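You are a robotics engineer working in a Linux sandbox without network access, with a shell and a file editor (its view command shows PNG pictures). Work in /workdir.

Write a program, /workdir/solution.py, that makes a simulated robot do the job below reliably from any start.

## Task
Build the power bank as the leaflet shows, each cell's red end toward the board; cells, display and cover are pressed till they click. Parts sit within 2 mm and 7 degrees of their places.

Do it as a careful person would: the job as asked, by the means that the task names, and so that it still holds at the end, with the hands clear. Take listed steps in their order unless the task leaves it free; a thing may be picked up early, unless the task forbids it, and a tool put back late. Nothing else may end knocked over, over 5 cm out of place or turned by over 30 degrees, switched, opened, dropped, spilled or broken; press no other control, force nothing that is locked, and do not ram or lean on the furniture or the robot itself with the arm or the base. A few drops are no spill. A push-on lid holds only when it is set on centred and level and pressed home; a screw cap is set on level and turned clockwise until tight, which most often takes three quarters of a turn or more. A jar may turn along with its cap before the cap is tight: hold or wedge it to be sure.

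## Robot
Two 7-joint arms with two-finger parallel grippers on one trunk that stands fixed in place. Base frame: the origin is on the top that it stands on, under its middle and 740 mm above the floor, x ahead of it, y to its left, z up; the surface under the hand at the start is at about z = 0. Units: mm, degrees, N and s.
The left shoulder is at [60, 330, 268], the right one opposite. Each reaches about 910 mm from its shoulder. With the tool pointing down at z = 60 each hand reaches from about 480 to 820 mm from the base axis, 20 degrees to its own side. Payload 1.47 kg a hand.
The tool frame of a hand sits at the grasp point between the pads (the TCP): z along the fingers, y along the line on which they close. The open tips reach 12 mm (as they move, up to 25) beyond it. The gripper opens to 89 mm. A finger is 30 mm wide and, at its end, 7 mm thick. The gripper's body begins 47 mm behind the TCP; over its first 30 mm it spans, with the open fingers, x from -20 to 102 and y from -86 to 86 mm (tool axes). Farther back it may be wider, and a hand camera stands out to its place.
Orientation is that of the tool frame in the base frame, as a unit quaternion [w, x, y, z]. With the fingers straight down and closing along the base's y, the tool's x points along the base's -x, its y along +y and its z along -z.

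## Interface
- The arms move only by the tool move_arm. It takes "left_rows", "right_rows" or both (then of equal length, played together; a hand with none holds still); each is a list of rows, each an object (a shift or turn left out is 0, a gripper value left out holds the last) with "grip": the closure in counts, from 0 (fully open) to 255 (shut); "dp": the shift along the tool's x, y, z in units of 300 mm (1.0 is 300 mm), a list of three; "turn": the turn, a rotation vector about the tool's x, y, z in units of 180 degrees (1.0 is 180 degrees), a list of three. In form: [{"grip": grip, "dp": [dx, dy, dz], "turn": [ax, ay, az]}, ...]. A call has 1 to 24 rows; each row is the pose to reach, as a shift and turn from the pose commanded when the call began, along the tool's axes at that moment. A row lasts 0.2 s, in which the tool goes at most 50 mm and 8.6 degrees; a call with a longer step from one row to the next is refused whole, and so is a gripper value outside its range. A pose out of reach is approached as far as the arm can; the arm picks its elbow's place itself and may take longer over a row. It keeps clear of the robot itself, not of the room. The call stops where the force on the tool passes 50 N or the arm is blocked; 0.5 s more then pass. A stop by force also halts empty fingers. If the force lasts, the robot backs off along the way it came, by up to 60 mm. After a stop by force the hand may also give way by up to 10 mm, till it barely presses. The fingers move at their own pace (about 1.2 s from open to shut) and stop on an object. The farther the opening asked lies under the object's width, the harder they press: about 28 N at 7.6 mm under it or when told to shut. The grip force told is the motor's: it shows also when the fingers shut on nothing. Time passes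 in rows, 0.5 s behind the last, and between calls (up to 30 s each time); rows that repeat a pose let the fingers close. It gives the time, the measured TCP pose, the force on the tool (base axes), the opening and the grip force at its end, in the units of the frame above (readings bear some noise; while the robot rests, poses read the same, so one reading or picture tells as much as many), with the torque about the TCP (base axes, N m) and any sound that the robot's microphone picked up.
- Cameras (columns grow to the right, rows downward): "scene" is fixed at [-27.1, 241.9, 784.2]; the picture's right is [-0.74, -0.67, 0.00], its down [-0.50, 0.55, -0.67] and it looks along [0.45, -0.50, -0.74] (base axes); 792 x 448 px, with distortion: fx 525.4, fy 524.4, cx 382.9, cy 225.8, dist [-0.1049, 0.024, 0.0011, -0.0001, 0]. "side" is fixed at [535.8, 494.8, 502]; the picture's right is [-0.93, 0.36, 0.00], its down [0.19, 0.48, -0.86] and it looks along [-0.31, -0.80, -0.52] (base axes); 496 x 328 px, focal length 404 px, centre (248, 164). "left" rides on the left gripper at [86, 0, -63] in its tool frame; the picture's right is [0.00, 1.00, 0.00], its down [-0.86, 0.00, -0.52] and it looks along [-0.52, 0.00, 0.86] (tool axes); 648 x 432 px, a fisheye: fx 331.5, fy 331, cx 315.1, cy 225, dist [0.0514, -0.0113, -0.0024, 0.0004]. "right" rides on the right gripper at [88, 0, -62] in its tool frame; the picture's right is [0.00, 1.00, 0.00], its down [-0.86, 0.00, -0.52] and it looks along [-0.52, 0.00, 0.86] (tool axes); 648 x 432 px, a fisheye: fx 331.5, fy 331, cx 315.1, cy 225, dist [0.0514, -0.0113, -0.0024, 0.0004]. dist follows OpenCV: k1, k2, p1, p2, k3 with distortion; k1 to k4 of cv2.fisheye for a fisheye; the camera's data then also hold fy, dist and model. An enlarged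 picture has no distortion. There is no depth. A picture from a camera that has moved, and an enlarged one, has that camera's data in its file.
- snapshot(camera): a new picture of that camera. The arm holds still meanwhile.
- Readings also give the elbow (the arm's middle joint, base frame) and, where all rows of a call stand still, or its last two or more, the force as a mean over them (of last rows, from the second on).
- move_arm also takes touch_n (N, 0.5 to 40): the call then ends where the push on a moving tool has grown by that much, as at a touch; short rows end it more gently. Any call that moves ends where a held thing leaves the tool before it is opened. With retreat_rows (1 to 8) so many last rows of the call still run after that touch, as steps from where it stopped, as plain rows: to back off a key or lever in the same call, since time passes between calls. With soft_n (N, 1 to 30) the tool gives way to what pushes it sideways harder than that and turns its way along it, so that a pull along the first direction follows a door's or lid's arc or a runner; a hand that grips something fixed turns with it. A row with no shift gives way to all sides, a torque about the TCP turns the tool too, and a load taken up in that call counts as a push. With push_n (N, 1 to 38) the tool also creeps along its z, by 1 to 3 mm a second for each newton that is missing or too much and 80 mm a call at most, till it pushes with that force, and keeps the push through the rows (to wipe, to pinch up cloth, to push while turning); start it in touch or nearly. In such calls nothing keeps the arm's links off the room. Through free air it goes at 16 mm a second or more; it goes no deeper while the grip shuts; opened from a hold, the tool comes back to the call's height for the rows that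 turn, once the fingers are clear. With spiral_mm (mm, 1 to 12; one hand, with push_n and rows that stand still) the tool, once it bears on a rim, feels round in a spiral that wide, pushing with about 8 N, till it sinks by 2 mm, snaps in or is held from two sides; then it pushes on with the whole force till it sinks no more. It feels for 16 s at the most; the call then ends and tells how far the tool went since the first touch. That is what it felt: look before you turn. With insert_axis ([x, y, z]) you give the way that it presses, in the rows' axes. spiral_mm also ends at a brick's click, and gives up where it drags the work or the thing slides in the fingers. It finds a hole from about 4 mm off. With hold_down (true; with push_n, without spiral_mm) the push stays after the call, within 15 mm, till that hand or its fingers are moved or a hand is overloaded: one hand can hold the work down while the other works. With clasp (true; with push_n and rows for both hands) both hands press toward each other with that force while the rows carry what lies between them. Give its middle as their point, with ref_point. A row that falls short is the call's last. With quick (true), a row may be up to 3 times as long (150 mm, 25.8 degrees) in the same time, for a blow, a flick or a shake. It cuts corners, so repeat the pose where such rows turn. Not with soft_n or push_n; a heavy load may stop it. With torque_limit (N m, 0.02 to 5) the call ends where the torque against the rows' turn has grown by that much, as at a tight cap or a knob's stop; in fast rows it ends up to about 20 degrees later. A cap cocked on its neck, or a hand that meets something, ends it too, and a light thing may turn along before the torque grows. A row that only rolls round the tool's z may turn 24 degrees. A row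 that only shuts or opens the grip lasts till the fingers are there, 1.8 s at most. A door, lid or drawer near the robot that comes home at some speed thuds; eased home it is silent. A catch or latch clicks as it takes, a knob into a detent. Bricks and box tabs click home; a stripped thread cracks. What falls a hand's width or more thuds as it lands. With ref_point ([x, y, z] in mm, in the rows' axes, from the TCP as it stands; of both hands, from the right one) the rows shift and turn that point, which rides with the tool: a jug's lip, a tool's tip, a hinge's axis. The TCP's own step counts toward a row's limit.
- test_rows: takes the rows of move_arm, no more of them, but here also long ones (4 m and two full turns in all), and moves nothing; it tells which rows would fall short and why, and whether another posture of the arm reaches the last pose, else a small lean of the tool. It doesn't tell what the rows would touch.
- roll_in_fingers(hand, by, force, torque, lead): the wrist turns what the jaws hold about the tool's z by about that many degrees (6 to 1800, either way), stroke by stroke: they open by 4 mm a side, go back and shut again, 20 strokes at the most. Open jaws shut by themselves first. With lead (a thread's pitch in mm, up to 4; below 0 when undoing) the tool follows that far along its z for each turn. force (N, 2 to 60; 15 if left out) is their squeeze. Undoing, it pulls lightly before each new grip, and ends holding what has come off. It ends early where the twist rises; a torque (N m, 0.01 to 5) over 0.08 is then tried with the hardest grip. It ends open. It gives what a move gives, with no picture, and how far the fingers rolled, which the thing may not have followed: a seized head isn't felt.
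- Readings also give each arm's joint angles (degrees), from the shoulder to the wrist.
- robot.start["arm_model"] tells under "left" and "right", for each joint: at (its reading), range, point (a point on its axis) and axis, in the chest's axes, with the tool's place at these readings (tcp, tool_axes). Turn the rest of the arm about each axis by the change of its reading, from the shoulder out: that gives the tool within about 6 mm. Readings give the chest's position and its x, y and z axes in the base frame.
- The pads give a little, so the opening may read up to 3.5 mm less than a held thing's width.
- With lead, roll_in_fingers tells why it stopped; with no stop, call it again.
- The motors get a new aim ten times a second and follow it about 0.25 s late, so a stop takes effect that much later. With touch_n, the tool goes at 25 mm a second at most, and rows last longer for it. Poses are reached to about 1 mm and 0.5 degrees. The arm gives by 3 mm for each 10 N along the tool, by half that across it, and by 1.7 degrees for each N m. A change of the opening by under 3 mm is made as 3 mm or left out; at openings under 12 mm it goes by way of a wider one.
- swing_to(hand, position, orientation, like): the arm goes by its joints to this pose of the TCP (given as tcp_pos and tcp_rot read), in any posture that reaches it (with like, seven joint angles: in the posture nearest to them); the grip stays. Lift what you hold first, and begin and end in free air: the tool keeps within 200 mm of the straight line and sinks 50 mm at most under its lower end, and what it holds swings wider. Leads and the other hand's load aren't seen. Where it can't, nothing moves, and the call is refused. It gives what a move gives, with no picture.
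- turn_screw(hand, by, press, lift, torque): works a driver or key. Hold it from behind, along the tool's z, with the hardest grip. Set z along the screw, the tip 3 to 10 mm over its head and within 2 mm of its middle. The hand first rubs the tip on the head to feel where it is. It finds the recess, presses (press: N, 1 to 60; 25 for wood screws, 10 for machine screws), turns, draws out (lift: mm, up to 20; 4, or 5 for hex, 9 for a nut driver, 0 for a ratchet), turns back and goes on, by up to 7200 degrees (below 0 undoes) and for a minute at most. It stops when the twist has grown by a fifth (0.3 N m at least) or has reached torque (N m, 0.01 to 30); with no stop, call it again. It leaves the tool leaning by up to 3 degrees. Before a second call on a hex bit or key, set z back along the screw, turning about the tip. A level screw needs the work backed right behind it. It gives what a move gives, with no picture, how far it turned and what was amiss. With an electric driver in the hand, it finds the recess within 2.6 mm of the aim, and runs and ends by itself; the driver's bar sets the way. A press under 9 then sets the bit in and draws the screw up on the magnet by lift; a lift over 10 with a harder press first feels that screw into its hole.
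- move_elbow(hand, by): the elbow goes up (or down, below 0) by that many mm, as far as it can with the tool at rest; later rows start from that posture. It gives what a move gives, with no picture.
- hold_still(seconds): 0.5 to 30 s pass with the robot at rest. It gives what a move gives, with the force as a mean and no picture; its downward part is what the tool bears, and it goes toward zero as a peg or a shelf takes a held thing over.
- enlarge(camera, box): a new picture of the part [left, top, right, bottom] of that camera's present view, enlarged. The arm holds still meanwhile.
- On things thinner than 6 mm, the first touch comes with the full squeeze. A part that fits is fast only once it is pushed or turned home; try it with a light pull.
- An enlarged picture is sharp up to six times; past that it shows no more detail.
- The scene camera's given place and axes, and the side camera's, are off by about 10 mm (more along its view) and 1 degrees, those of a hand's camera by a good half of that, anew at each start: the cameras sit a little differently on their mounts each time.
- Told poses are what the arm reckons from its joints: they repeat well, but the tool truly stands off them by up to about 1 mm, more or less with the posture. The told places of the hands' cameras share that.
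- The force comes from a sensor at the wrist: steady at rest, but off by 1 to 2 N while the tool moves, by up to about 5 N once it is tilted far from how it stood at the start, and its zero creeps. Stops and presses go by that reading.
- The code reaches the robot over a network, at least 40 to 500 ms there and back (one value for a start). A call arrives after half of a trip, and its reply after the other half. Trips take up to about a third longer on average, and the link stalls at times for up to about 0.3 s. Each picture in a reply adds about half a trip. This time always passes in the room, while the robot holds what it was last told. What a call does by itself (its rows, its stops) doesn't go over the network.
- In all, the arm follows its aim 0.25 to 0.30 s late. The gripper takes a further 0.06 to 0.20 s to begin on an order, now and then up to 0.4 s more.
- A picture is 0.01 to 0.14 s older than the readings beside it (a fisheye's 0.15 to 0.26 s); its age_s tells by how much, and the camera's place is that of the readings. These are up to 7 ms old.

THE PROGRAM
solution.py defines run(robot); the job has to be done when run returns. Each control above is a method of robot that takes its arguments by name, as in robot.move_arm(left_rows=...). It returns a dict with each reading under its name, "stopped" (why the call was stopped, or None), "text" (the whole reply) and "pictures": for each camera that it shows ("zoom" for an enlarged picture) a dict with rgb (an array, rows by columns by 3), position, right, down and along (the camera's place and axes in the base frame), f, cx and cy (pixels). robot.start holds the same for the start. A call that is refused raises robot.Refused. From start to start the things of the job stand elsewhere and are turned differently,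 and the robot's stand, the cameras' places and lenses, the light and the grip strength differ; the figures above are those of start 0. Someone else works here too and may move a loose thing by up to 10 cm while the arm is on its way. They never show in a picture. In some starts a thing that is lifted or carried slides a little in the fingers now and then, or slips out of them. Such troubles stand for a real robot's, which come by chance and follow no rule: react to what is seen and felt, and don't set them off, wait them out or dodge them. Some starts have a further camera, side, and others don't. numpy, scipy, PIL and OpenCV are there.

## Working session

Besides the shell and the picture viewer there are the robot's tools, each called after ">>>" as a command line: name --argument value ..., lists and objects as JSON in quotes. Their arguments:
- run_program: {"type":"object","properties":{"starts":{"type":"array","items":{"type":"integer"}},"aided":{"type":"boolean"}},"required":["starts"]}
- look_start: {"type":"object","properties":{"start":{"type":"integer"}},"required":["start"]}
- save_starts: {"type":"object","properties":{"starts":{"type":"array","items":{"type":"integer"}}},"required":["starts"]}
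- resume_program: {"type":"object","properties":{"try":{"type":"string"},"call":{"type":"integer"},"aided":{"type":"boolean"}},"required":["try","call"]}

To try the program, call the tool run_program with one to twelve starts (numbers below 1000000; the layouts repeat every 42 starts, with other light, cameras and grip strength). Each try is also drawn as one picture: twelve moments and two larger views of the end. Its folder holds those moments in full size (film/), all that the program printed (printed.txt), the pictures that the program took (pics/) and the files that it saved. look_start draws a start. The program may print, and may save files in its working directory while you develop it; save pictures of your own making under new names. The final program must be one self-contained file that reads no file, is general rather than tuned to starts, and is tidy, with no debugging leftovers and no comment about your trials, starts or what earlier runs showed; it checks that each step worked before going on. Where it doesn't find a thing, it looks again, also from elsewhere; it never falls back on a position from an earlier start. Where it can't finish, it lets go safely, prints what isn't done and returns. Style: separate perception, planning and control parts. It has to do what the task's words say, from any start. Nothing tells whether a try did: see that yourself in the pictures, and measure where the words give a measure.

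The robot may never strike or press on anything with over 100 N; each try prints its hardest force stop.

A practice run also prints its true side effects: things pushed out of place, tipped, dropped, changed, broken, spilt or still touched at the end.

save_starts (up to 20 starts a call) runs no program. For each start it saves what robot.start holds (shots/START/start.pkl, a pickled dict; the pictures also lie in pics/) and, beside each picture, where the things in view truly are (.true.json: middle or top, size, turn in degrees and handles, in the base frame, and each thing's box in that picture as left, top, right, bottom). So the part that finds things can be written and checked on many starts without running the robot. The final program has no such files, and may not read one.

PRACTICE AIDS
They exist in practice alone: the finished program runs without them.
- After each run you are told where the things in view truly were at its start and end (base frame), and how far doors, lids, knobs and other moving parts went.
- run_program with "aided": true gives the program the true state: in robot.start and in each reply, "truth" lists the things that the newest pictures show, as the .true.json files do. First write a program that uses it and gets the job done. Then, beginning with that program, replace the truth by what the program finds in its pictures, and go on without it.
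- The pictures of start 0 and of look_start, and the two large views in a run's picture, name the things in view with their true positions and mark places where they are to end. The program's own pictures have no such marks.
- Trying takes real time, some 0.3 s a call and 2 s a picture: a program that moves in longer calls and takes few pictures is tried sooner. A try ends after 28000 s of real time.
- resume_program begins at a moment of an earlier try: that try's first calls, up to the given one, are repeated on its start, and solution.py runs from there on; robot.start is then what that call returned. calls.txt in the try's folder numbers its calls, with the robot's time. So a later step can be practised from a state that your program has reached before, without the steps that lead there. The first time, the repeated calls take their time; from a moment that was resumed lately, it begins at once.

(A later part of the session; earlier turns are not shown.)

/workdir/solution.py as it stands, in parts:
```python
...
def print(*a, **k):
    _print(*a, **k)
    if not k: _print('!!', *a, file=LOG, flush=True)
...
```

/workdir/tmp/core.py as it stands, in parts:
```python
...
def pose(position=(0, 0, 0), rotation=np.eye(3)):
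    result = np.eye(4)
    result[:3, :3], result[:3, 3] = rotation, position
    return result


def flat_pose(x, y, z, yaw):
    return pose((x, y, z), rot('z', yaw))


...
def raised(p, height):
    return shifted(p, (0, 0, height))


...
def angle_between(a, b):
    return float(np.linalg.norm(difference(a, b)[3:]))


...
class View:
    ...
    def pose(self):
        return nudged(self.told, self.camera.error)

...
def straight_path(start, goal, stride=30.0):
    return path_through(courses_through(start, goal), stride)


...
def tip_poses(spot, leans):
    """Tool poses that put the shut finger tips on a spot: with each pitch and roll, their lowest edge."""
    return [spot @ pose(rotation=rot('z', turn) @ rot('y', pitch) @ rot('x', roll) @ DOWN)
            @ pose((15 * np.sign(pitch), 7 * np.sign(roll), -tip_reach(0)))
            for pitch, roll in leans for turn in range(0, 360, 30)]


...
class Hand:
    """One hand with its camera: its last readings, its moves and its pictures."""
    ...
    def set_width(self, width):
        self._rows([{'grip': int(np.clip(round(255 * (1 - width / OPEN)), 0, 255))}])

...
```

```bash
cd /workdir && for r in 041_start57 046_start69 046_start71 041_start58; do echo "=== $r"; grep -B16 -m1 "lies askew" runs/$r/log.txt | grep -v "hold_still" | cut -c1-140; done
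```

```text
=== 041_start57
  fit p46 refit_held cell span 5 q 0.72 n 171 (373.1 -116.3 35.1 | -8.1 -0.3 -90.2) d [  0.3   0.1  -0.1   0.  -12.4  -0.1]
  fit p46 refit_held cell span 5 q 0.72 n 171 (373.2 -116.4 35.1 | -8.1 -0.4 -90.2) d [ 0.2  0.1 -0.2 -0.  11.6 -0.1]
  fit p46 refit_held cell span 5 q 0.51 n 171 (373.4 -121.6 38.5 | -8.1 8.9 -91.1) d [  3.6  -0.1   5.2  -0.  -16.1   0.3]
  fit p46 refit_held cell span 5 q 0.72 n 171 (373.1 -116.4 35.1 | -8.1 -0.4 -90.2) d [ 0.2  0.1 -0.2 -0.  24.6 -0.1]
  fit p46 refit_held cell span 10 q 0.42 n 171 (372.1 -110.2 28.1 | -8.1 3.1 -91.6) d [-5.9 -0.  -7.2 -0.   3.2 -1.1]
  fit p47 refit case span 3 q 0.94 n 506 (362.2 -136.9 3.4 | 0.0 0.0 -90.0) d [ 0.   0.2 -0.1  0.1  0.1 -0. ]
  fit p47 refit case span 3 q 0.94 n 506 (362.2 -136.9 3.5 | 0.2 0.0 -90.0) d [ 0.   0.2 -0.1  0.3  0.1 -0. ]
  #158 move_arm 2 {}  [ 376.4 -107.8   51.7] w 18.0 F [-0.3 -0.2 -1.2]    
  #159 move_arm 3 {'touch_n': 4.0}  [ 376.3 -106.8   48.1] w 18.0 F [-0.2 -0.2 -1.1]    
  #160 move_arm 1 {} grip 189 [ 376.3 -106.8   48.3] w 23.2 F [-0.3 -0.1 -0.9]    
  #161 move_arm 6 {}  [382.6 -99.9  92.8] w 23.2 F [-0.4 -0.2 -0.8]    
  fit p48 refit case span 3 q 0.97 n 532 (362.2 -136.8 3.4 | 0.0 -0.0 -90.0) d [-0.1  0.  -0.1  0.  -0.1  0. ]
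  fit p49 refit cell span 3 q 0.63 n 171 (373.5 -115.8 24.3 | 0.0 -0.0 -87.6) d [-0.2  0.3  2.4 -0.   0.   2.4]
  fit p49 refit cell span 3 q 1.00 n 171 (373.3 -116.3 22.3 | 0.0 10.1 -89.3) d [ 0.3  0.   0.4 -0.1 10.2  0.7]
rests_on cell [ 0.3  0.   7.7 -0.1 10.2  0.7] False
!! cell: the cell lies askew
=== 046_start69
  fit p46 refit_held cell span 5 q 0.71 n 171 (359.5 -114.2 36.0 | -7.9 0.8 -92.7) d [  0.    0.3  -0.2  -0.  -11.6   0.1]
  fit p46 refit_held cell span 5 q 0.71 n 171 (359.5 -114.3 36.1 | -7.9 0.6 -92.6) d [ 0.   0.3 -0.1  0.  12.3  0.1]
  fit p46 refit_held cell span 5 q 0.70 n 171 (359.5 -114.2 36.0 | -7.9 0.9 -92.7) d [  0.    0.3  -0.2  -0.  -24.5   0.1]
  fit p46 refit_held cell span 5 q 0.30 n 207 (359.6 -113.2 40.2 | -7.8 -15.3 -92.0) d [ 0.7 -0.1  4.1 -0.1  9.4 -1.5]
  fit p46 refit_held cell span 10 q 0.70 n 171 (359.5 -114.2 36.0 | -7.9 0.8 -92.7) d [-0.   0.3 -0.2 -0.   0.4  0.1]
  fit p47 refit case span 3 q 0.91 n 423 (347.0 -134.6 3.7 | -0.3 0.2 -92.4) d [ 0.2  0.3 -0.1 -0.  -0.   0. ]
  fit p47 refit case span 3 q 0.91 n 423 (346.9 -134.6 3.7 | -0.5 0.2 -92.4) d [ 0.2  0.3 -0.1 -0.2 -0.   0. ]
  #170 move_arm 2 {}  [ 361.4 -113.3   53.1] w 18.4 F [0.1 0.4 0.6]    
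  #171 move_arm 4 {'touch_n': 4.0}  [ 361.5 -113.2   48.5] w 18.4 F [0.1 0.2 0.6]    
  #172 move_arm 1 {} grip 189 [ 361.6 -113.2   48.6] w 23.2 F [0.1 0.3 1.2]    
  #173 move_arm 6 {}  [ 368.2 -106.4   92.4] w 23.2 F [0.1 0.5 1. ]    
  fit p48 refit case span 3 q 0.96 n 516 (347.0 -134.4 3.7 | -0.3 0.2 -92.5) d [-0.1  0.  -0.1  0.  -0.  -0. ]
  fit p49 refit cell span 3 q 0.57 n 161 (358.5 -116.1 22.8 | -0.3 0.2 -92.7) d [ 1.9 -0.4  0.6 -0.  -0.  -0.2]
  fit p49 refit cell span 3 q 1.00 n 171 (358.7 -114.8 23.2 | -0.4 -8.4 -91.1) d [ 0.6 -0.2  1.  -0.  -8.5  1.3]
rests_on cell [ 0.6 -0.2  8.3 -0.  -8.5  1.3] False
!! cell: the cell lies askew
=== 046_start71
  fit p25 refit_held board span 5 q 0.68 n 236 (152.7 -77.1 14.9 | 1.5 -0.0 -45.8) d [  0.9   0.    0.2   1.1 -12.2  -0.3]
  fit p25 refit_held board span 5 q 0.68 n 236 (152.7 -77.1 14.9 | 1.5 -0.1 -45.8) d [-0.5  0.   0.1  1.1 11.8 -0.5]
  fit p25 refit_held board span 5 q 0.47 n 236 (153.4 -78.0 15.5 | 1.3 4.2 -44.7) d [  2.5  -0.1   1.4   0.7 -20.9   0.8]
  fit p25 refit_held board span 5 q 0.40 n 236 (154.9 -80.3 12.9 | -2.8 -19.5 -39.9) d [ 1.4 -0.7 -3.2 -1.1  5.2  5.4]
  fit p25 refit_held board span 10 q 0.68 n 236 (152.7 -77.1 14.9 | 1.5 -0.1 -45.8) d [ 0.2  0.   0.1  1.1 -0.2 -0.4]
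  fit p26 refit case span 3 q 0.90 n 529 (202.7 -127.8 -0.4 | 0.1 0.2 -45.4) d [ 0.2 -0.   0.1  0.   0.  -0. ]
  fit p26 refit case span 3 q 0.89 n 529 (202.7 -127.8 -0.4 | 0.2 0.2 -45.4) d [ 0.2 -0.   0.2  0.1  0.1  0. ]
  #83 move_arm 2 {}  [151.5 -75.   43.6] w 35.5 F [ 0.2 -0.2 -0.5]    
  #84 move_arm 4 {'touch_n': 4.0}  [152.7 -75.6  39. ] w 35.5 F [ 0.  -0.3  0.5]    
  #85 move_arm 1 {} grip 139 [152.5 -75.8  38.9] w 40.8 F [-0.1 -0.6  0.1]    
  #86 move_arm 6 {}  [165.1 -85.7  81.1] w 40.8 F [-0.3 -0.5 -0.1]    
  fit p27 refit case span 3 q 0.96 n 470 (203.4 -127.8 -0.3 | 0.1 0.2 -45.4) d [ 0.5  0.5  0.2 -0.   0.  -0.1]
  fit p28 refit board span 3 q 0.88 n 178 (155.3 -78.9 8.7 | 0.1 0.2 -45.5) d [ 3.   0.   1.7  0.   0.  -0.1]
  fit p28 refit board span 3 q 0.87 n 178 (155.5 -79.0 8.8 | 0.7 0.8 -46.1) d [ 3.2  0.1  1.8  0.6  0.6 -0.6]
rests_on board [ 1.9  0.   0.8  0.   0.  -0.1] False
!! board: the board lies askew
=== 041_start58
  fit p59 refit_held cell span 5 q 0.35 n 159 (185.5 35.2 29.3 | -0.0 -16.5 -76.1) d [-3.2  0.3 -4.5 -0.1  9.9 -1.1]
  fit p59 refit_held cell span 10 q 0.69 n 207 (185.2 34.3 34.8 | -0.4 -1.4 -75.1) d [-0.1 -0.3  0.1 -0.   0.  -0. ]
  fit p60 refit case span 3 q 0.70 n 372 (179.9 11.1 1.9 | -0.0 -1.3 -75.1) d [-0.2 -0.2 -0.3  0.   0.2 -0.1]
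  fit p60 refit case span 3 q 0.72 n 372 (179.9 11.1 1.9 | 0.8 -1.1 -75.2) d [-0.2 -0.1 -0.3  0.9  0.4 -0.1]
  fit p60 refit case span 12 q 0.70 n 372 (179.9 11.1 1.9 | -0.0 -1.3 -75.1) d [-0.2 -0.2 -0.3  0.   0.2 -0.1]
  fit p60 refit case span 12 q 0.72 n 372 (179.9 11.1 1.9 | 0.8 -1.1 -75.2) d [-0.2 -0.1 -0.3  0.9  0.4 -0.1]
  #195 move_arm 2 {}  [184.8  34.4  51.3] w 17.8 F [ 0.6 -0.2 -0.1]    
  #196 move_arm 3 {'touch_n': 4.0}  [184.6  34.6  46.4] w 17.8 F [ 0.4 -0.4 -0.2]    
  #197 move_arm 1 {} grip 189 [184.6  34.6  46.5] w 23.1 F [ 0.4 -0.3  0.2]    
  #198 move_arm 6 {}  [184.   36.   91.5] w 23.1 F [ 0.5 -0.3  0.2]    
  fit p61 refit case span 3 q 0.80 n 439 (179.7 11.2 1.8 | 0.0 -1.2 -75.1) d [-0.2 -0.1 -0.1  0.   0.1  0. ]
  fit p61 refit case span 3 q 0.83 n 435 (179.7 11.3 1.9 | 0.5 -1.1 -75.1) d [-0.3 -0.1 -0.   0.5  0.2  0. ]
  fit p62 refit cell span 3 q 0.83 n 171 (183.9 39.2 25.3 | 0.0 -1.2 -75.3) d [-4.6  0.2  5.5 -0.  -0.  -0.2]
  fit p62 refit cell span 3 q 0.87 n 171 (184.1 37.6 23.0 | 0.0 -2.9 -75.1) d [-3.   0.   3.2  0.  -1.7 -0.1]
rests_on cell [-4.6  0.2 12.8 -0.  -0.  -0.2] False
!! cell: the cell lies askew
```

```bash
cd /workdir && for r in 041_start57 046_start69 046_start71 041_start58; do echo "=== $r"; grep -A75 -m1 "lies askew" runs/$r/log.txt | grep "^rests_on\|^> [fpsl]\|^!!\|cost\|snap" | grep -v "^> plan" | cut -c1-120 | head -9; done; echo; grep -h "^rests_on cell" runs/0{30,33,35,36,39,41,46}_*/log.txt | uniq | awk '{gsub(/[][]/,""); if ($7>4||$7<-4||$3>2||$3<-2||$5>9.5) print}' | uniq | head -40
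```

```text
=== 041_start57
!! cell: the cell lies askew
rests_on cell [ 1.  -0.4  8.2 -0.1 10.4  0.7] False
> fetch cell
< plan 0.4s cost 20 open 29.4 swing False (372.3 -97.8 50.6 | 180.0 0.5 -89.3)
> shift cell(373.1 -115.3 21.0 | 0.0 12.8 -89.1)
< plan 0.2s cost 23 open 29.4 swing False (375.9 -96.8 47.5 | 172.2 2.9 -87.7)
< plan 0.4s cost 20 open 29.4 swing False (373.0 -97.5 50.1 | 179.9 0.5 -89.3)
> lay_down
< plan 0.3s cost 0 open 29.4 swing False (422.0 -109.6 33.2 | -179.9 -0.7 -88.6)
=== 046_start69
!! cell: the cell lies askew
rests_on cell [ 0.7 -0.6  7.8 -0.  -7.8  0.8] False
> fetch cell
< plan 0.2s cost 21 open 29.4 swing False (364.0 -113.1 43.9 | 164.8 2.1 -94.2)
> shift cell(358.5 -114.5 22.0 | -0.4 -7.0 -91.2)
< plan 0.2s cost 23 open 29.4 swing False (361.2 -135.6 46.5 | 171.7 2.9 -92.7)
< plan 0.3s cost 21 open 29.4 swing False (364.1 -113.4 44.0 | 164.8 2.5 -93.9)
> lay_down
< plan 0.3s cost 0 open 29.4 swing False (259.2 -128.8 30.0 | 180.0 -0.0 -121.2)
=== 046_start71
!! board: the board lies askew
rests_on board [ 1.8  0.2  1.9 -0.  -0.  -0.2] False
> fetch board
< plan 0.2s cost 0 open 47.0 swing False (151.7 -75.2 35.7 | -179.9 0.2 -45.5)
< plan 0.1s cost 0 open 47.0 swing False (151.1 -74.9 34.7 | -179.9 0.2 -45.5)
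> place board
rests_on board [ 0.8  0.1  0.9 -0.   0.   0.4] True
rests_on board [ 0.8  0.1  0.9 -0.   0.   0.4] True
> press_home board(153.8 -76.4 7.5 | -0.0 0.1 -44.8)
=== 041_start58
!! cell: the cell lies askew
rests_on cell [-4.5  0.  11.9  0.  -1.3 -0. ] False
> fetch cell
< plan 0.2s cost 8 open 29.4 swing False (186.6 40.3 44.5 | -172.0 2.4 104.9)
< plan 0.2s cost 8 open 29.4 swing False (187.3 40.0 43.9 | -172.0 2.4 104.4)
> place cell
rests_on cell [-2.5 -0.1 10.   0.  -6.9  0.6] True
rests_on cell [-2.5 -0.1 10.   0.  -6.9  0.6] True
> press_home cell(185.2 36.9 22.6 | 0.9 -8.3 -75.8)

rests_on cell  2.7 -0.3  7.3 -0.1 -0.3  0.  True
rests_on cell  2.8 -0.5  6.9  0.   0.   0.4 True
rests_on cell  3.8  0.6  9.2 -0.1 11.  -1.2 False
rests_on cell  3.8  0.2  9.9 -0.1 10.7 -0.9 False
rests_on cell -2.4 -0.5  9.  -0.  -0.  -0.2 True
rests_on cell  2.2 -0.2 10.5 -0.   0.   0.3 True
rests_on cell -2.3  1.5 10.2 -0.   0.1 -0.4 True
rests_on cell  2.6 -0.1  7.2  0.   0.   0.  True
rests_on cell -1.4  0.5  9.8 -0.  -4.2 -1.  True
rests_on cell  2.  -0.   9.8 -0.   1.6 -0.3 True
rests_on cell -3.1  0.4  9.  -0.   1.8  1.3 True
rests_on cell -1.3 -0.4  8.  -0.  -4.2  0.9 True
rests_on cell  0.3  0.   7.7 -0.1 10.2  0.7 False
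rests_on cell  1.  -0.4  8.2 -0.1 10.4  0.7 False
rests_on cell -4.6  0.2 12.8 -0.  -0.  -0.2 False
rests_on cell -4.5  0.  11.9  0.  -1.3 -0.  False
rests_on cell -2.5 -0.1 10.   0.  -6.9  0.6 True
rests_on cell -2.  -0.   9.8 -0.   1.9  0.7 True
rests_on cell -2.3 -0.1  8.3  0.  -0.   0.2 True
rests_on cell -2.4  0.1  8.  -0.   0.  -0.2 True
rests_on cell -2.   0.1  9.6 -0.  -0.  -0.7 True
rests_on cell  0.6 -0.2  8.3 -0.  -8.5  1.3 False
rests_on cell  0.7 -0.6  7.8 -0.  -7.8  0.8 False
rests_on cell -2.6  0.3 10.5 -0.   1.9 -0.1 True
rests_on cell -3.4  0.3 10.8  0.  -0.   0.4 True
rests_on cell -2.  -0.3  7.8 -0.  -4.3  0.8 True
```

```bash
cd /workdir && cp solution.py tmp/sol_e69.py; cat tmp/core.py > solution.py; cat >> solution.py <<'E'


def run(robot):
    hand = Hand(robot, 'right')
    spots = {376: flat_pose(373.2, -116.1, 31.1, -90), 368: flat_pose(358.9, -114.3, 31.4, -92.5)}
    top = spots[376 if hand.pose[0, 3] > 375 else 368]
    hand.set_width(0)
    tool = min(tip_poses(top, [(0, 0)]), key=lambda t: angle_between(t, hand.pose) + 500 * (1 - abs(t[:3, 0] @ top[:3, 0])))
    hand.run(straight_path(hand.pose, raised(tool, 12)))
    hand.run(straight_path(hand.pose, raised(tool, 3), 5.0))
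    print(hand.pose[:3, 3], hand.force)
    hand.run(straight_path(hand.pose, raised(tool, -15.5), 1.5), touch_n=15)
    print(hand.pose[:3, 3], hand.force, hand.clicks, hand.stopped)
    hand.run(straight_path(hand.pose, raised(tool, 40)))
E
```

```text
(no output)
```

>>> resume_program --try "041_start57" --call 162 --aided true

```text
start 57: the program ran to its end; ended at 215 s after 6 calls; force stops 0; side effects: none; picture: runs/047_start57/film.png
truly, at the start (base frame, mm): power bank case middle [362.0, -138.0, 10.0], turned -90.0 degrees; charger board middle [399.0, 60.0, 14.0], turned -100.0 degrees; purple cell middle [214.0, -235.0, 9.0], turned -178.0 degrees; purple cell middle [486.0, -281.0, 12.0], turned -173.0 degrees; purple cell middle [475.0, -74.0, 12.0], turned -119.0 degrees; purple cell middle [393.0, -440.0, 9.0], turned -123.0 degrees; charge display middle [471.0, 47.0, 14.0], turned -100.0 degrees; power bank cover middle [289.0, -108.0, 8.0], turned -97.0 degrees; cell mat middle [399.0, -323.0, 4.0], turned -90.0 degrees; power bank leaflet middle [652.0, -169.0, 133.0], turned -90.0 degrees; black work mat middle [404.0, -138.0, 2.0], turned -90.0 degrees; small parts mat middle [432.0, 54.0, 5.0], turned -100.0 degrees; scrap tray middle [399.0, 213.0, 11.0], turned -90.0 degrees
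truly, at the end (base frame, mm): power bank case middle [362.0, -137.0, 10.0], turned -90.0 degrees; charger board middle [362.0, -65.0, 14.0], turned -90.0 degrees; purple cell middle [373.0, -116.0, 19.0], turned -90.0 degrees; purple cell middle [486.0, -281.0, 12.0], turned -173.0 degrees; purple cell middle [351.0, -116.0, 14.0], turned -90.0 degrees; purple cell middle [393.0, -440.0, 9.0], turned -123.0 degrees; charge display middle [362.0, -70.0, 19.0], turned -91.0 degrees; power bank cover middle [289.0, -108.0, 8.0], turned -97.0 degrees; black work mat middle [404.0, -138.0, 2.0], turned -90.0 degrees; small parts mat middle [432.0, 54.0, 5.0], turned -100.0 degrees; cell mat middle [399.0, -323.0, 4.0], turned -90.0 degrees; power bank leaflet middle [652.0, -169.0, 133.0], turned -90.0 degrees; scrap tray middle [399.0, 213.0, 11.0], turned -90.0 degrees; phone cover middle [369.0, 398.0, 29.0], turned -90.0 degrees; blue battery middle [429.0, 590.0, 14.0], turned -90.0 degrees; green parts mat middle [389.0, 590.0, 5.0], turned -90.0 degrees
[ 373.3 -116.    58.8] [-0.2 -0.6  0. ]
[ 374.3 -116.2   53.9] [-0.2 -0.1  0.9] 0 stopped in row 6 (right hand): the force on the tool changed by as much as was asked; the commanded pose now lies on the row's line, as far along as the tool got
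```

>>> resume_program --try "046_start69" --call 174 --aided true

```text
start 69: the program ran to its end; ended at 293 s after 6 calls; force stops 0; side effects: none; picture: runs/048_start69/film.png
truly, at the start (base frame, mm): power bank case middle [346.0, -135.0, 10.0], turned -92.0 degrees; charger board middle [314.0, 51.0, 14.0], turned -66.0 degrees; purple cell middle [412.0, -368.0, 12.0], turned 91.0 degrees; purple cell middle [240.0, -275.0, 9.0], turned -90.0 degrees; purple cell middle [245.0, -85.0, 9.0], turned 56.0 degrees; purple cell middle [459.0, -396.0, 11.0], turned 77.0 degrees; charge display middle [382.0, 81.0, 14.0], turned -66.0 degrees; power bank cover middle [438.0, -139.0, 10.0], turned -92.0 degrees; cell mat middle [415.0, -341.0, 4.0], turned -88.0 degrees; small parts mat middle [346.0, 64.0, 5.0], turned -66.0 degrees; scrap tray middle [399.0, 213.0, 11.0], turned -90.0 degrees; power bank leaflet middle [645.0, -81.0, 133.0], turned -92.0 degrees; black work mat middle [388.0, -137.0, 2.0], turned -92.0 degrees
truly, at the end (base frame, mm): power bank case middle [346.0, -134.0, 10.0], turned -92.0 degrees; charger board middle [350.0, -63.0, 14.0], turned -92.0 degrees; purple cell middle [412.0, -368.0, 12.0], turned 91.0 degrees; purple cell middle [358.0, -113.0, 14.0], turned -91.0 degrees; purple cell middle [336.0, -112.0, 14.0], turned -93.0 degrees; purple cell middle [459.0, -396.0, 11.0], turned 77.0 degrees; charge display middle [349.0, -67.0, 19.0], turned -93.0 degrees; power bank cover middle [438.0, -139.0, 10.0], turned -92.0 degrees; black work mat middle [388.0, -137.0, 2.0], turned -92.0 degrees; small parts mat middle [346.0, 64.0, 5.0], turned -66.0 degrees; cell mat middle [415.0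, -341.0, 4.0], turned -88.0 degrees; power bank leaflet middle [645.0, -81.0, 133.0], turned -92.0 degrees; scrap tray middle [399.0, 213.0, 11.0], turned -90.0 degrees; phone cover middle [369.0, 398.0, 29.0], turned -90.0 degrees; blue battery middle [429.0, 590.0, 14.0], turned -90.0 degrees; green parts mat middle [389.0, 590.0, 5.0], turned -90.0 degrees
[ 358.9 -114.9   57.9] [-0.2  0.2  0.5]
[ 360.  -113.6   47.4] [ 0.5 -0.1  1.9] 1 stopped in row 12 (right hand): the force on the tool changed by as much as was asked; the commanded pose now lies on the row's line, as far along as the tool got
```

```bash
cd /workdir && cat build.sh && sh build.sh && wc -l src/*.py solution.py && awk 'length>120 {print FILENAME": "FNR}' src/*.py; ls runs | tail -5
```

```text
cat src/[a-i]_*.py > tmp/core.py; cat src/[a-z]_*.py > tmp/full.py
if [ "$1" = final ]; then cp tmp/full.py solution.py; else cat tmp/full.py ${1:-dev.py} > solution.py; fi
python3 -m py_compile solution.py
   122 src/a_head.py
   467 src/b_parts.py
   311 src/d_fit.py
   110 src/e_find.py
    64 src/f_arm.py
   315 src/g_plan.py
   246 src/h_grips.py
   253 src/i_hand.py
   559 src/j_task.py
  2513 solution.py
  4960 total
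src/h_grips.py: 183
046_start70
046_start71
046_start72
047_start57
048_start69
```

```bash
cd /workdir && cat src/j_task.py | sed -n 1,420p
```

```text
# ======================================================================== task

class Scout:
    """Finds the things with the hand camera and keeps track of where they lie."""
    SHAPES = (CASE, COVER, CELL, BOARD, DISPLAY)
    SMALL = (BOARD, DISPLAY)
    VANTAGES = ((45, 340, 300, 0), (25, 340, 320, 45), (0, 340, 300, 0), (50, 380, 320, 35),
                (0, 340, 320, 40), (70, 330, 280, 0), (-15, 280, 280, 0))

    def __init__(self, pilot):
        self.pilot, self.hand, self.planner = pilot, pilot.hand, pilot.planner
        self.ground, self.leaflet_score = Ground(), 0.0
        self.loose = []      # the things on the bench, the case among them
        self.built = []      # the parts in the case: each shape with its place there
        self.reviews = []    # the tool poses from which troubles were looked into
        self.mirages = []    # the poses of finds that did not bear a closer look
        self.handled = set()    # the shapes of things that were reached for, and so may have fallen over

    # ---- what is known

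    def known(self, *shapes):
        return [thing for thing in self.loose if thing.shape in shapes]

    @property
    def case(self):
        if not self.known(CASE):
            raise Trouble('the case is out of sight')
        return self.known(CASE)[0]

    def things(self, without=None):
        """All that lies on the bench; without the case, also without what is in it."""
        loose = [thing for thing in self.loose if thing is not without]
        return (*loose, *(Thing(shape, case.pose @ place) for case in loose if case.shape is CASE
                          for shape, place in self.built))

    def lacking(self, shape):
        """How many things of a shape are still to be found."""
        needed = [CASE, *(part for part, _ in STEPS[len(self.built):])].count(shape)
        lies = (shape, *shape.fallen)
        return max(0, needed - len(self.known(*lies)) - (self.pilot.load.shape in lies))

    def is_taken(self, shape, place, but=None):
        """Whether a thing can't lie there, since another one does."""
        middle = apply(place, shape.middle)
        return any(distance(thing.pose, place) < 12 if thing.shape is shape
                   else CASE not in (shape, thing.shape) and thing.gap(middle) < 0 for thing in self.things(but))

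    def looks(self, shape):
        """A shape as it looks by now."""
        return Case(self.built) if shape is CASE else shape

    # ---- looking from where the hand is

    def close_up(self, shape, place, margin, subject=None):
        """An enlarged picture of a thing that knows what else may hide it."""
        view = self.hand.zoom(apply(place, shape.outline()), margin)
        if view is not None:
            others = list(self.things(subject))
            if self.pilot.held not in (None, subject):
                others.append(self.pilot.carried)
            view.blockers += [(thing.pose, *box) for thing in others for box in thing.shape.solids()]
        return view

    def refit(self, thing):
        """Measure a thing anew. Gives None if too little of it is in view; forgets it if it is gone."""
        view, looks = self.close_up(thing.shape, thing.pose, 14, thing), self.looks(thing.shape)
        if view is None or len(visible_edges(view, looks, thing.pose)[0]) < 50:
            return None
        fit = fit_lying(view, looks, thing.pose, 3, 3)
        if not fit.good(looks.evidence) and fit.good(0.45) and fit.shown < 0.6:
            return None
        if not fit.good(looks.evidence) or self.is_taken(thing.shape, fit.pose, thing):
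            self.loose.remove(thing)
            return False
        thing.pose = fit.pose
        for case in self.known(CASE):
            if thing.shape is BOARD and lies_on(thing, case):
                glare = np.clip(difference(case.pose, fit.pose)[2] - Case.FLOOR, 0, Board.GLARE)
                thing.pose = shifted(fit.pose, glare * unit(fit.pose[:3, 3] - view.pose[:3, 3]))
        return True

    def confirm(self, thing, unseen_too=False):
        """Measure a thing anew and make sure that it is still about where it was."""
        there = self.refit(thing)
        if not (unseen_too if there is None else there):
            raise Trouble(f'the {thing.shape.name} is not seen where it was', thing)

    def refit_held(self):
        """Measure how the held part sits in the fingers; tells whether that could be made out."""
        self.hand.settle()
        self.pilot.check_hold()
        held, guess = self.pilot.held, self.pilot.carried.pose
        fit = fit_held(self.close_up(held.shape, guess, 10, held), held.shape, guess, int(abs(held.place[1, 1]) > 0.7))
        if fit.good(0.5):
            held.place = inverse(self.hand.pose) @ fit.pose
        return fit.good(0.5)

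    def in_sight(self, view, points):
        """Which points lie on the bench, and not under or behind the leaflet."""
        room = self.planner.room
        seen = (box_distance(points, np.eye(4), (*BENCH[0], -99), (*BENCH[1], 99)) < 8) & (room.base_gap(points) > 0)
        if room.leaflet:
            sheet = room.leaflet.pose @ Leaflet.SHEET, (-215, 15, -8), (215, 310, -6)
            seen &= (room.leaflet.gap(points) > -6) & ~view.hidden(points, [sheet])
        return seen

    def scan(self, tint_map, shapes, anywhere):
        """Seek the lacking things by their colours: upright before fallen, and in the open before on other things."""
        view = tint_map.view
        for shape, fallen, on_things in itertools.product(shapes, (False, True), (False, True)[:1 + anywhere]):
            def allowed(points):
                return (self.in_sight(view, points) & apart(points, self.known(shape))
                        & (apart(points, self.things()) != on_things))

            lies = shape.fallen * (shape in self.handled) if fallen else (shape,)
            if lies and self.lacking(shape):
                strayed = anywhere or shape in self.handled
                for guess, _ in tint_map.propose(lies[0], allowed, self.lacking(shape) + 2 + strayed, strayed):
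                    if self.lacking(shape) and apart(guess[None, :3, 3], self.known(shape))[0]:
                        self.examine(lies, on_top(view, lies[0], guess, self.things()) if on_things else guess)

    def examine(self, lies, guess):
        """Count a thing as found if a close-up bears out one of these shapes."""
        view, fitter = self.close_up(lies[0], guess, 18), fit_lying if self.hand.camera.calibrated else fit_roughly
        fits = {shape: fitter(view, self.looks(shape), guess, 8, shape.vagueness) for shape in lies}
        for shape, fit in sorted(fits.items(), key=lambda entry: -entry[1].quality):
            if (fit.good(shape.evidence + tilt_of(fit.pose) / 200) and fit.shown > 0.5
                    and self.in_sight(view, fit.pose[None, :3, 3])[0] and not self.is_taken(shape, fit.pose)
                    and all(distance(fit.pose, place) > 15 for place in self.mirages)):
                self.loose.append(Thing(shape, fit.pose))
                return

    def sweep(self, shapes, anywhere=False, spots=()):
        """Seek the lacking things from where the hand is; the small ones also round some spots and each other."""
        view, small = self.hand.snapshot(), [shape for shape in shapes if shape in self.SMALL]
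        bench = bench_colour(view)

        def scan_round(points):
            for point in points:
                if any(map(self.lacking, small)) and view.inside(view.project(point), 30):
                    self.scan(TintMap(self.hand.zoom([point], 105), bench), small, anywhere)

        tint_map = TintMap(view, bench)
        self.ground.add(tint_map)
        scan_round(spots)
        self.scan(tint_map, shapes, anywhere)
        if self.leaflet_score < 0.5:
            for place, score in tint_map.propose(LEAFLET, lambda points: points[:, 0] > 400, 1):
                if score > max(self.leaflet_score, 0.28):
                    self.planner.room.leaflet, self.leaflet_score = Thing(LEAFLET, place), score
        scan_round([thing.middle for thing in self.known(*self.SMALL)])

    # ---- looking from elsewhere

    def find(self, shapes, leaflet_score=0.0):
        """Go from vantage to vantage until all things of these shapes are found; gives the new finds."""
        before = list(self.loose)
        tiles = [(x, y, 5) for x in range(90, 600, 160) for y in range(-400, 180, 160)]
        for thorough, spot in itertools.product((False, True), self.VANTAGES):
            if not any(map(self.lacking, shapes)) and (thorough or self.leaflet_score >= leaflet_score):
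                break
            if self.pilot.go_to_any([vantage(self.planner, *spot)], self.things()):
                self.sweep(shapes, thorough, tiles * thorough)
        missing = [shape.name for shape in shapes if self.lacking(shape)]
        if missing:
            self.mirages.clear()
            raise Trouble('not found: ' + ', '.join(missing), weight=5)
        return [thing for thing in self.loose if thing not in before]

    def regain(self, shapes):
        """Find those things of these shapes that were lost, and look closely at each."""
        finds = self.find(shapes)
        for thing in finds:
            self.review(thing.middle)
        if any(map(self.lacking, shapes)):
            self.mirages += [thing.pose for thing in finds if thing not in self.loose]
            raise Trouble('a find does not bear a closer look')

    def review(self, point):
        """Look at what lies round a point, from a side not yet tried, and seek there what is lacking."""
        if not self.pilot.held:
            self.pilot.open_to(OPEN, self.things())
        point = np.r_[point[:2], 10]
        tools = [tool for tool in looks_at(self.planner, self.hand.mount, self.pilot.load, point, 190)
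                 if not any(near(tool, old, 25) for old in self.reviews)]
        if self.pilot.go_to_any(sorted(tools[:9], key=lambda tool: angle_between(tool, self.hand.pose)),
                                self.things()):
            self.reviews.append(self.hand.pose)
            if any(map(self.lacking, self.SHAPES)):
                self.sweep(self.SHAPES, True, [point])
            if False in [self.refit(thing) for thing in list(self.loose) if thing.gap(point) < 50]:
                self.sweep(self.SHAPES, True, [point])

    def calibrate(self):
        """Learn how the camera sits on the hand, from views of the case from many sides."""
        case, sightings = self.case, []
        for tool in most_varied(looks_at(self.planner, self.hand.mount, self.pilot.load, case.middle, 195), 8):
            if self.pilot.go_to_any([tool], self.things()):
                view = self.close_up(CASE, case.pose, 20, case)
                fit = fit_roughly(view, CASE, case.pose, 20, 4)
                if fit.good(0.8):
                    case.pose = fit.pose
                    sightings.append((view, fit.pose))
        if len(sightings) >= 5:
            case.pose, residual = calibrate(self.hand.camera, sightings)
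            if residual < 2.5:
                self.hand.camera.calibrated = True
                self.ground, self.leaflet_score, self.loose = Ground(), 0.0, [case]
                return
        self.hand.camera.error[:] = 0
        self.loose.clear()
        raise Trouble('the views of the case disagree', weight=3)


class Builder:
    """Takes the leaflet's steps. Each pass does what the known state asks for, so troubles only cost a pass."""
    PLAIN_GRIP = 22.0    # a part that has no grip this plain is first laid somewhere else
    PATIENCE = 14        # troubles that one step may meet
    LEANS = (0, 10, 20, 30)

    def __init__(self, robot):
        self.hand, self.spare = Hand(robot, 'right'), Hand(robot, 'left')
        arm, self.spare_arm = Arm(robot.start, 'right'), Arm(robot.start, 'left')
        self.planner = Planner(arm, Room(arm.shoulder, self.spare_arm.shoulder))
        self.pilot = Pilot(self.hand, self.planner)
        self.scout = Scout(self.pilot)
        self.checked_case, self.failed_grips = None, []
        self.clicks, self.silent_presses = 0, 0

    def build(self):
        """Tells whether all steps were done."""
        park(self.spare, self.spare_arm)
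        scout, troubles, last = self.scout, 0, None
        while len(scout.built) < len(STEPS) and troubles <= self.PATIENCE:
            try:
                if last is not None:
                    self.recover(last)
                    last = None
                if self.advance(*self.step):
                    troubles, self.failed_grips, scout.reviews, scout.mirages = 0, [], [], []
            except Trouble as trouble:
                troubles, last = troubles + trouble.weight, trouble
                print(f'{self.step[0].name}: {trouble}')
        return len(scout.built) == len(STEPS)

    @property
    def step(self):
        """The next part's shape and its seat in the case; the display's seat follows the board."""
        shape, seat = STEPS[len(self.scout.built)]
        if shape is DISPLAY:
            board = self.scout.built[0][1]
            seat = flat_pose(*board[:2, 3], Case.BOARD_SEAT[2, 3], yaw_of(board)) @ Board.DISPLAY_SEAT
        return shape, seat

    def advance(self, shape, seat):
        """Do the next thing toward a step; tells whether the step is done."""
        scout = self.scout
        if not self.hand.camera.calibrated:
            scout.find([CASE])
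            scout.calibrate()
            scout.find(scout.SHAPES, 0.45)
        scout.regain([CASE] if self.pilot.held else scout.SHAPES)
        if self.pilot.held:
            if self.pilot.held.shape is shape:
                self.place(shape, seat)
            else:
                self.put_aside()
            return False
        for part in scout.known(shape):
            if self.rests_on(part, seat) and self.silent_presses < 3:
                self.press_home(part, seat)
                return True
        if shape is COVER and not scout.reviews:
            scout.review(scout.case.middle)
        fallen = scout.known(*shape.fallen)
        if fallen:
            self.tip_over(fallen[0])
        else:
            self.make_case_workable()
            self.fetch(shape, seat)
        return False

    def recover(self, trouble):
        """Come clear of whatever the hand is near, and look into the trouble."""
        point = trouble.thing.middle if trouble.thing else self.hand.pose[:3, 3]
        low = self.hand.pose[2, 3] < 120
        if self.hand.pose[2, 3] < 65:
            self.pilot.back_off(CARRY if self.pilot.held else 35)
        if self.hand.camera.calibrated and (trouble.thing or low):
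            self.scout.review(point)

    def finish(self):
        """Lay down what is still held and take the hand away."""
        try:
            if self.pilot.held:
                self.put_aside()
            self.pilot.go_to_any([raised(self.planner.hub, 100), self.planner.hub], self.scout.things())
        except Trouble as trouble:
            print(trouble)

    # ---- taking

    def plan(self, thing, releases, limit, hovering=False):
        tool = self.hand.pose
        grips = [grip for grip in all_grips(thing, tool, limit) if (not hovering or near(grip.hover, tool, 25))
                 and not any(near(grip.tool, failed, 5) for failed in self.failed_grips)]
        for others in self.surroundings(thing):
            plan = plan_transfer(self.planner, self.pilot.here, thing, grips, others, releases, hovering)
            if plan:
                return plan
        return None

    def surroundings(self, thing):
        """The other things; if it lies in the case, then once more, with room for the fingers in the bays."""
        others = self.scout.things(thing)
        yield others
        if thing.shape is not CASE and lies_on(thing, self.scout.case):
            yield [Thing(HollowCase(), other.pose) if other.shape is CASE else other for other in others]

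    @contextmanager
    def trying(self, grip):
        """A grip that meets trouble is not chosen again."""
        self.failed_grips.append(grip.tool)
        yield
        self.failed_grips.pop()

    def take(self, thing, releases, limit=np.inf):
        """Take a thing by a grip that suits one of releases(load); tells whether there was such a grip."""
        pilot, scout = self.pilot, self.scout
        for _ in range(3):
            plan = self.plan(thing, releases, limit)
            if plan is None:
                return False
            with self.trying(plan.grip):
                pilot.begin(plan.begin, scout.things())
                pilot.open_to(plan.grip.opening, scout.things())
                pilot.make(Move(plan.grip.hover, pilot.load, scout.things(), free=True))
            scout.confirm(thing)
            for other in list(scout.loose):
                if other is not thing and other.gap(apply(plan.grip.tool, (0, 0, 20))) < plan.grip.opening / 2 + 25:
                    scout.confirm(other, unseen_too=True)
            plan = self.plan(thing, releases, limit, hovering=True)
            if plan:
                break
        else:
            raise Trouble(f'no grip of the {thing.shape.name} bears a closer look', thing)
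        scout.handled.add(thing.shape)
        with self.trying(plan.grip):
            pilot.close_on(thing, plan.grip)
        scout.loose.remove(thing)
        pilot.back_off(CARRY)
        return True

    def fetch(self, shape, seat):
        """Take a part for its seat; an awkward one is laid in the open first."""
        def take_any(limit):
            return any(self.take(part, lambda load: self.seat_releases(load, seat, part), limit)
                       for part in self.choices(shape, seat))

        self.clicks, self.silent_presses = self.hand.clicks, 0
        if take_any(self.PLAIN_GRIP):
            return
        moved = any(map(self.move_away, self.choices(shape, seat)))
        if not ((moved and take_any(self.PLAIN_GRIP)) or take_any(np.inf)):
            self.make_room([*self.choices(shape, seat), Thing(shape, self.scout.case.pose @ seat)], 'take')

    def choices(self, shape, seat):
        """The parts for a seat, the nearest first; but if some lie on the case, only those."""
        case = self.scout.case
        parts = sorted(self.scout.known(shape), key=lambda part: distance(part.pose, case.pose @ seat))
        return [part for part in parts if lies_on(part, case)] or parts

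    def make_room(self, parts, purpose):
        """With no way to any of these parts, lay a thing elsewhere that hems one of them in, or shove the part."""
        self.failed_grips.clear()
        for part, thing in sorted(itertools.product(parts, self.scout.loose), key=lambda pair: spacing(*pair)):
            if spacing(part, thing) < 25 and apart(part.middle[None], [thing])[0] and self.move_away(thing):
                raise Trouble(f'the {thing.shape.name} was in the way', part)
        for part in parts:
            if part in self.scout.loose:
                self.shove(part)
        raise Trouble(f'there is no way to {purpose} the {parts[0].shape.name}', parts[0], 3)

    def shove(self, part):
        """Move a part that the fingers can't get round with their shut tips, if there is a way to."""
        pilot, hand, scout = self.pilot, self.hand, self.scout
        for shift, tools in itertools.islice(shoves(self.planner, part, list(self.surroundings(part))[-1]), 4):
            pilot.open_to(0, scout.things())
            if pilot.go_to_any([raised(tool, 20) for tool in tools], scout.things()):
                pilot.feel_to(raised(hand.pose, -23), 4.0, 1.5)
                pilot.feel_to(shifted(hand.pose, shift), 12.0)
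                part.pose = shifted(part.pose, shift)
                raise Trouble(f'the {part.shape.name} was out of reach of a grip and was shoved', part)

    # ---- laying things elsewhere

    def spare_places(self, thing):
        return free_places(self.planner, thing, self.scout.things(thing), self.scout.ground)

    def take_for(self, thing, places):
        return self.take(thing, lambda load: set_down_poses(load, places, 1.2))

    def shift(self, thing, places):
        """Lay a thing at one of the places; tells whether there was a way to take it."""
        if not self.take_for(thing, places):
            return False
        self.lay_down(places)
        return True

    def move_away(self, thing):
        """Lay a thing in the open; the case, where the hand can work at it."""
        places = self.spare_places(thing)
        if thing.shape is CASE:
            places = list(itertools.islice((place for place in places[:60] if workable(self.planner, place, 0)), 6))
        return self.shift(thing, places)

    def put_aside(self):
        self.lay_down(self.spare_places(self.pilot.carried))
```

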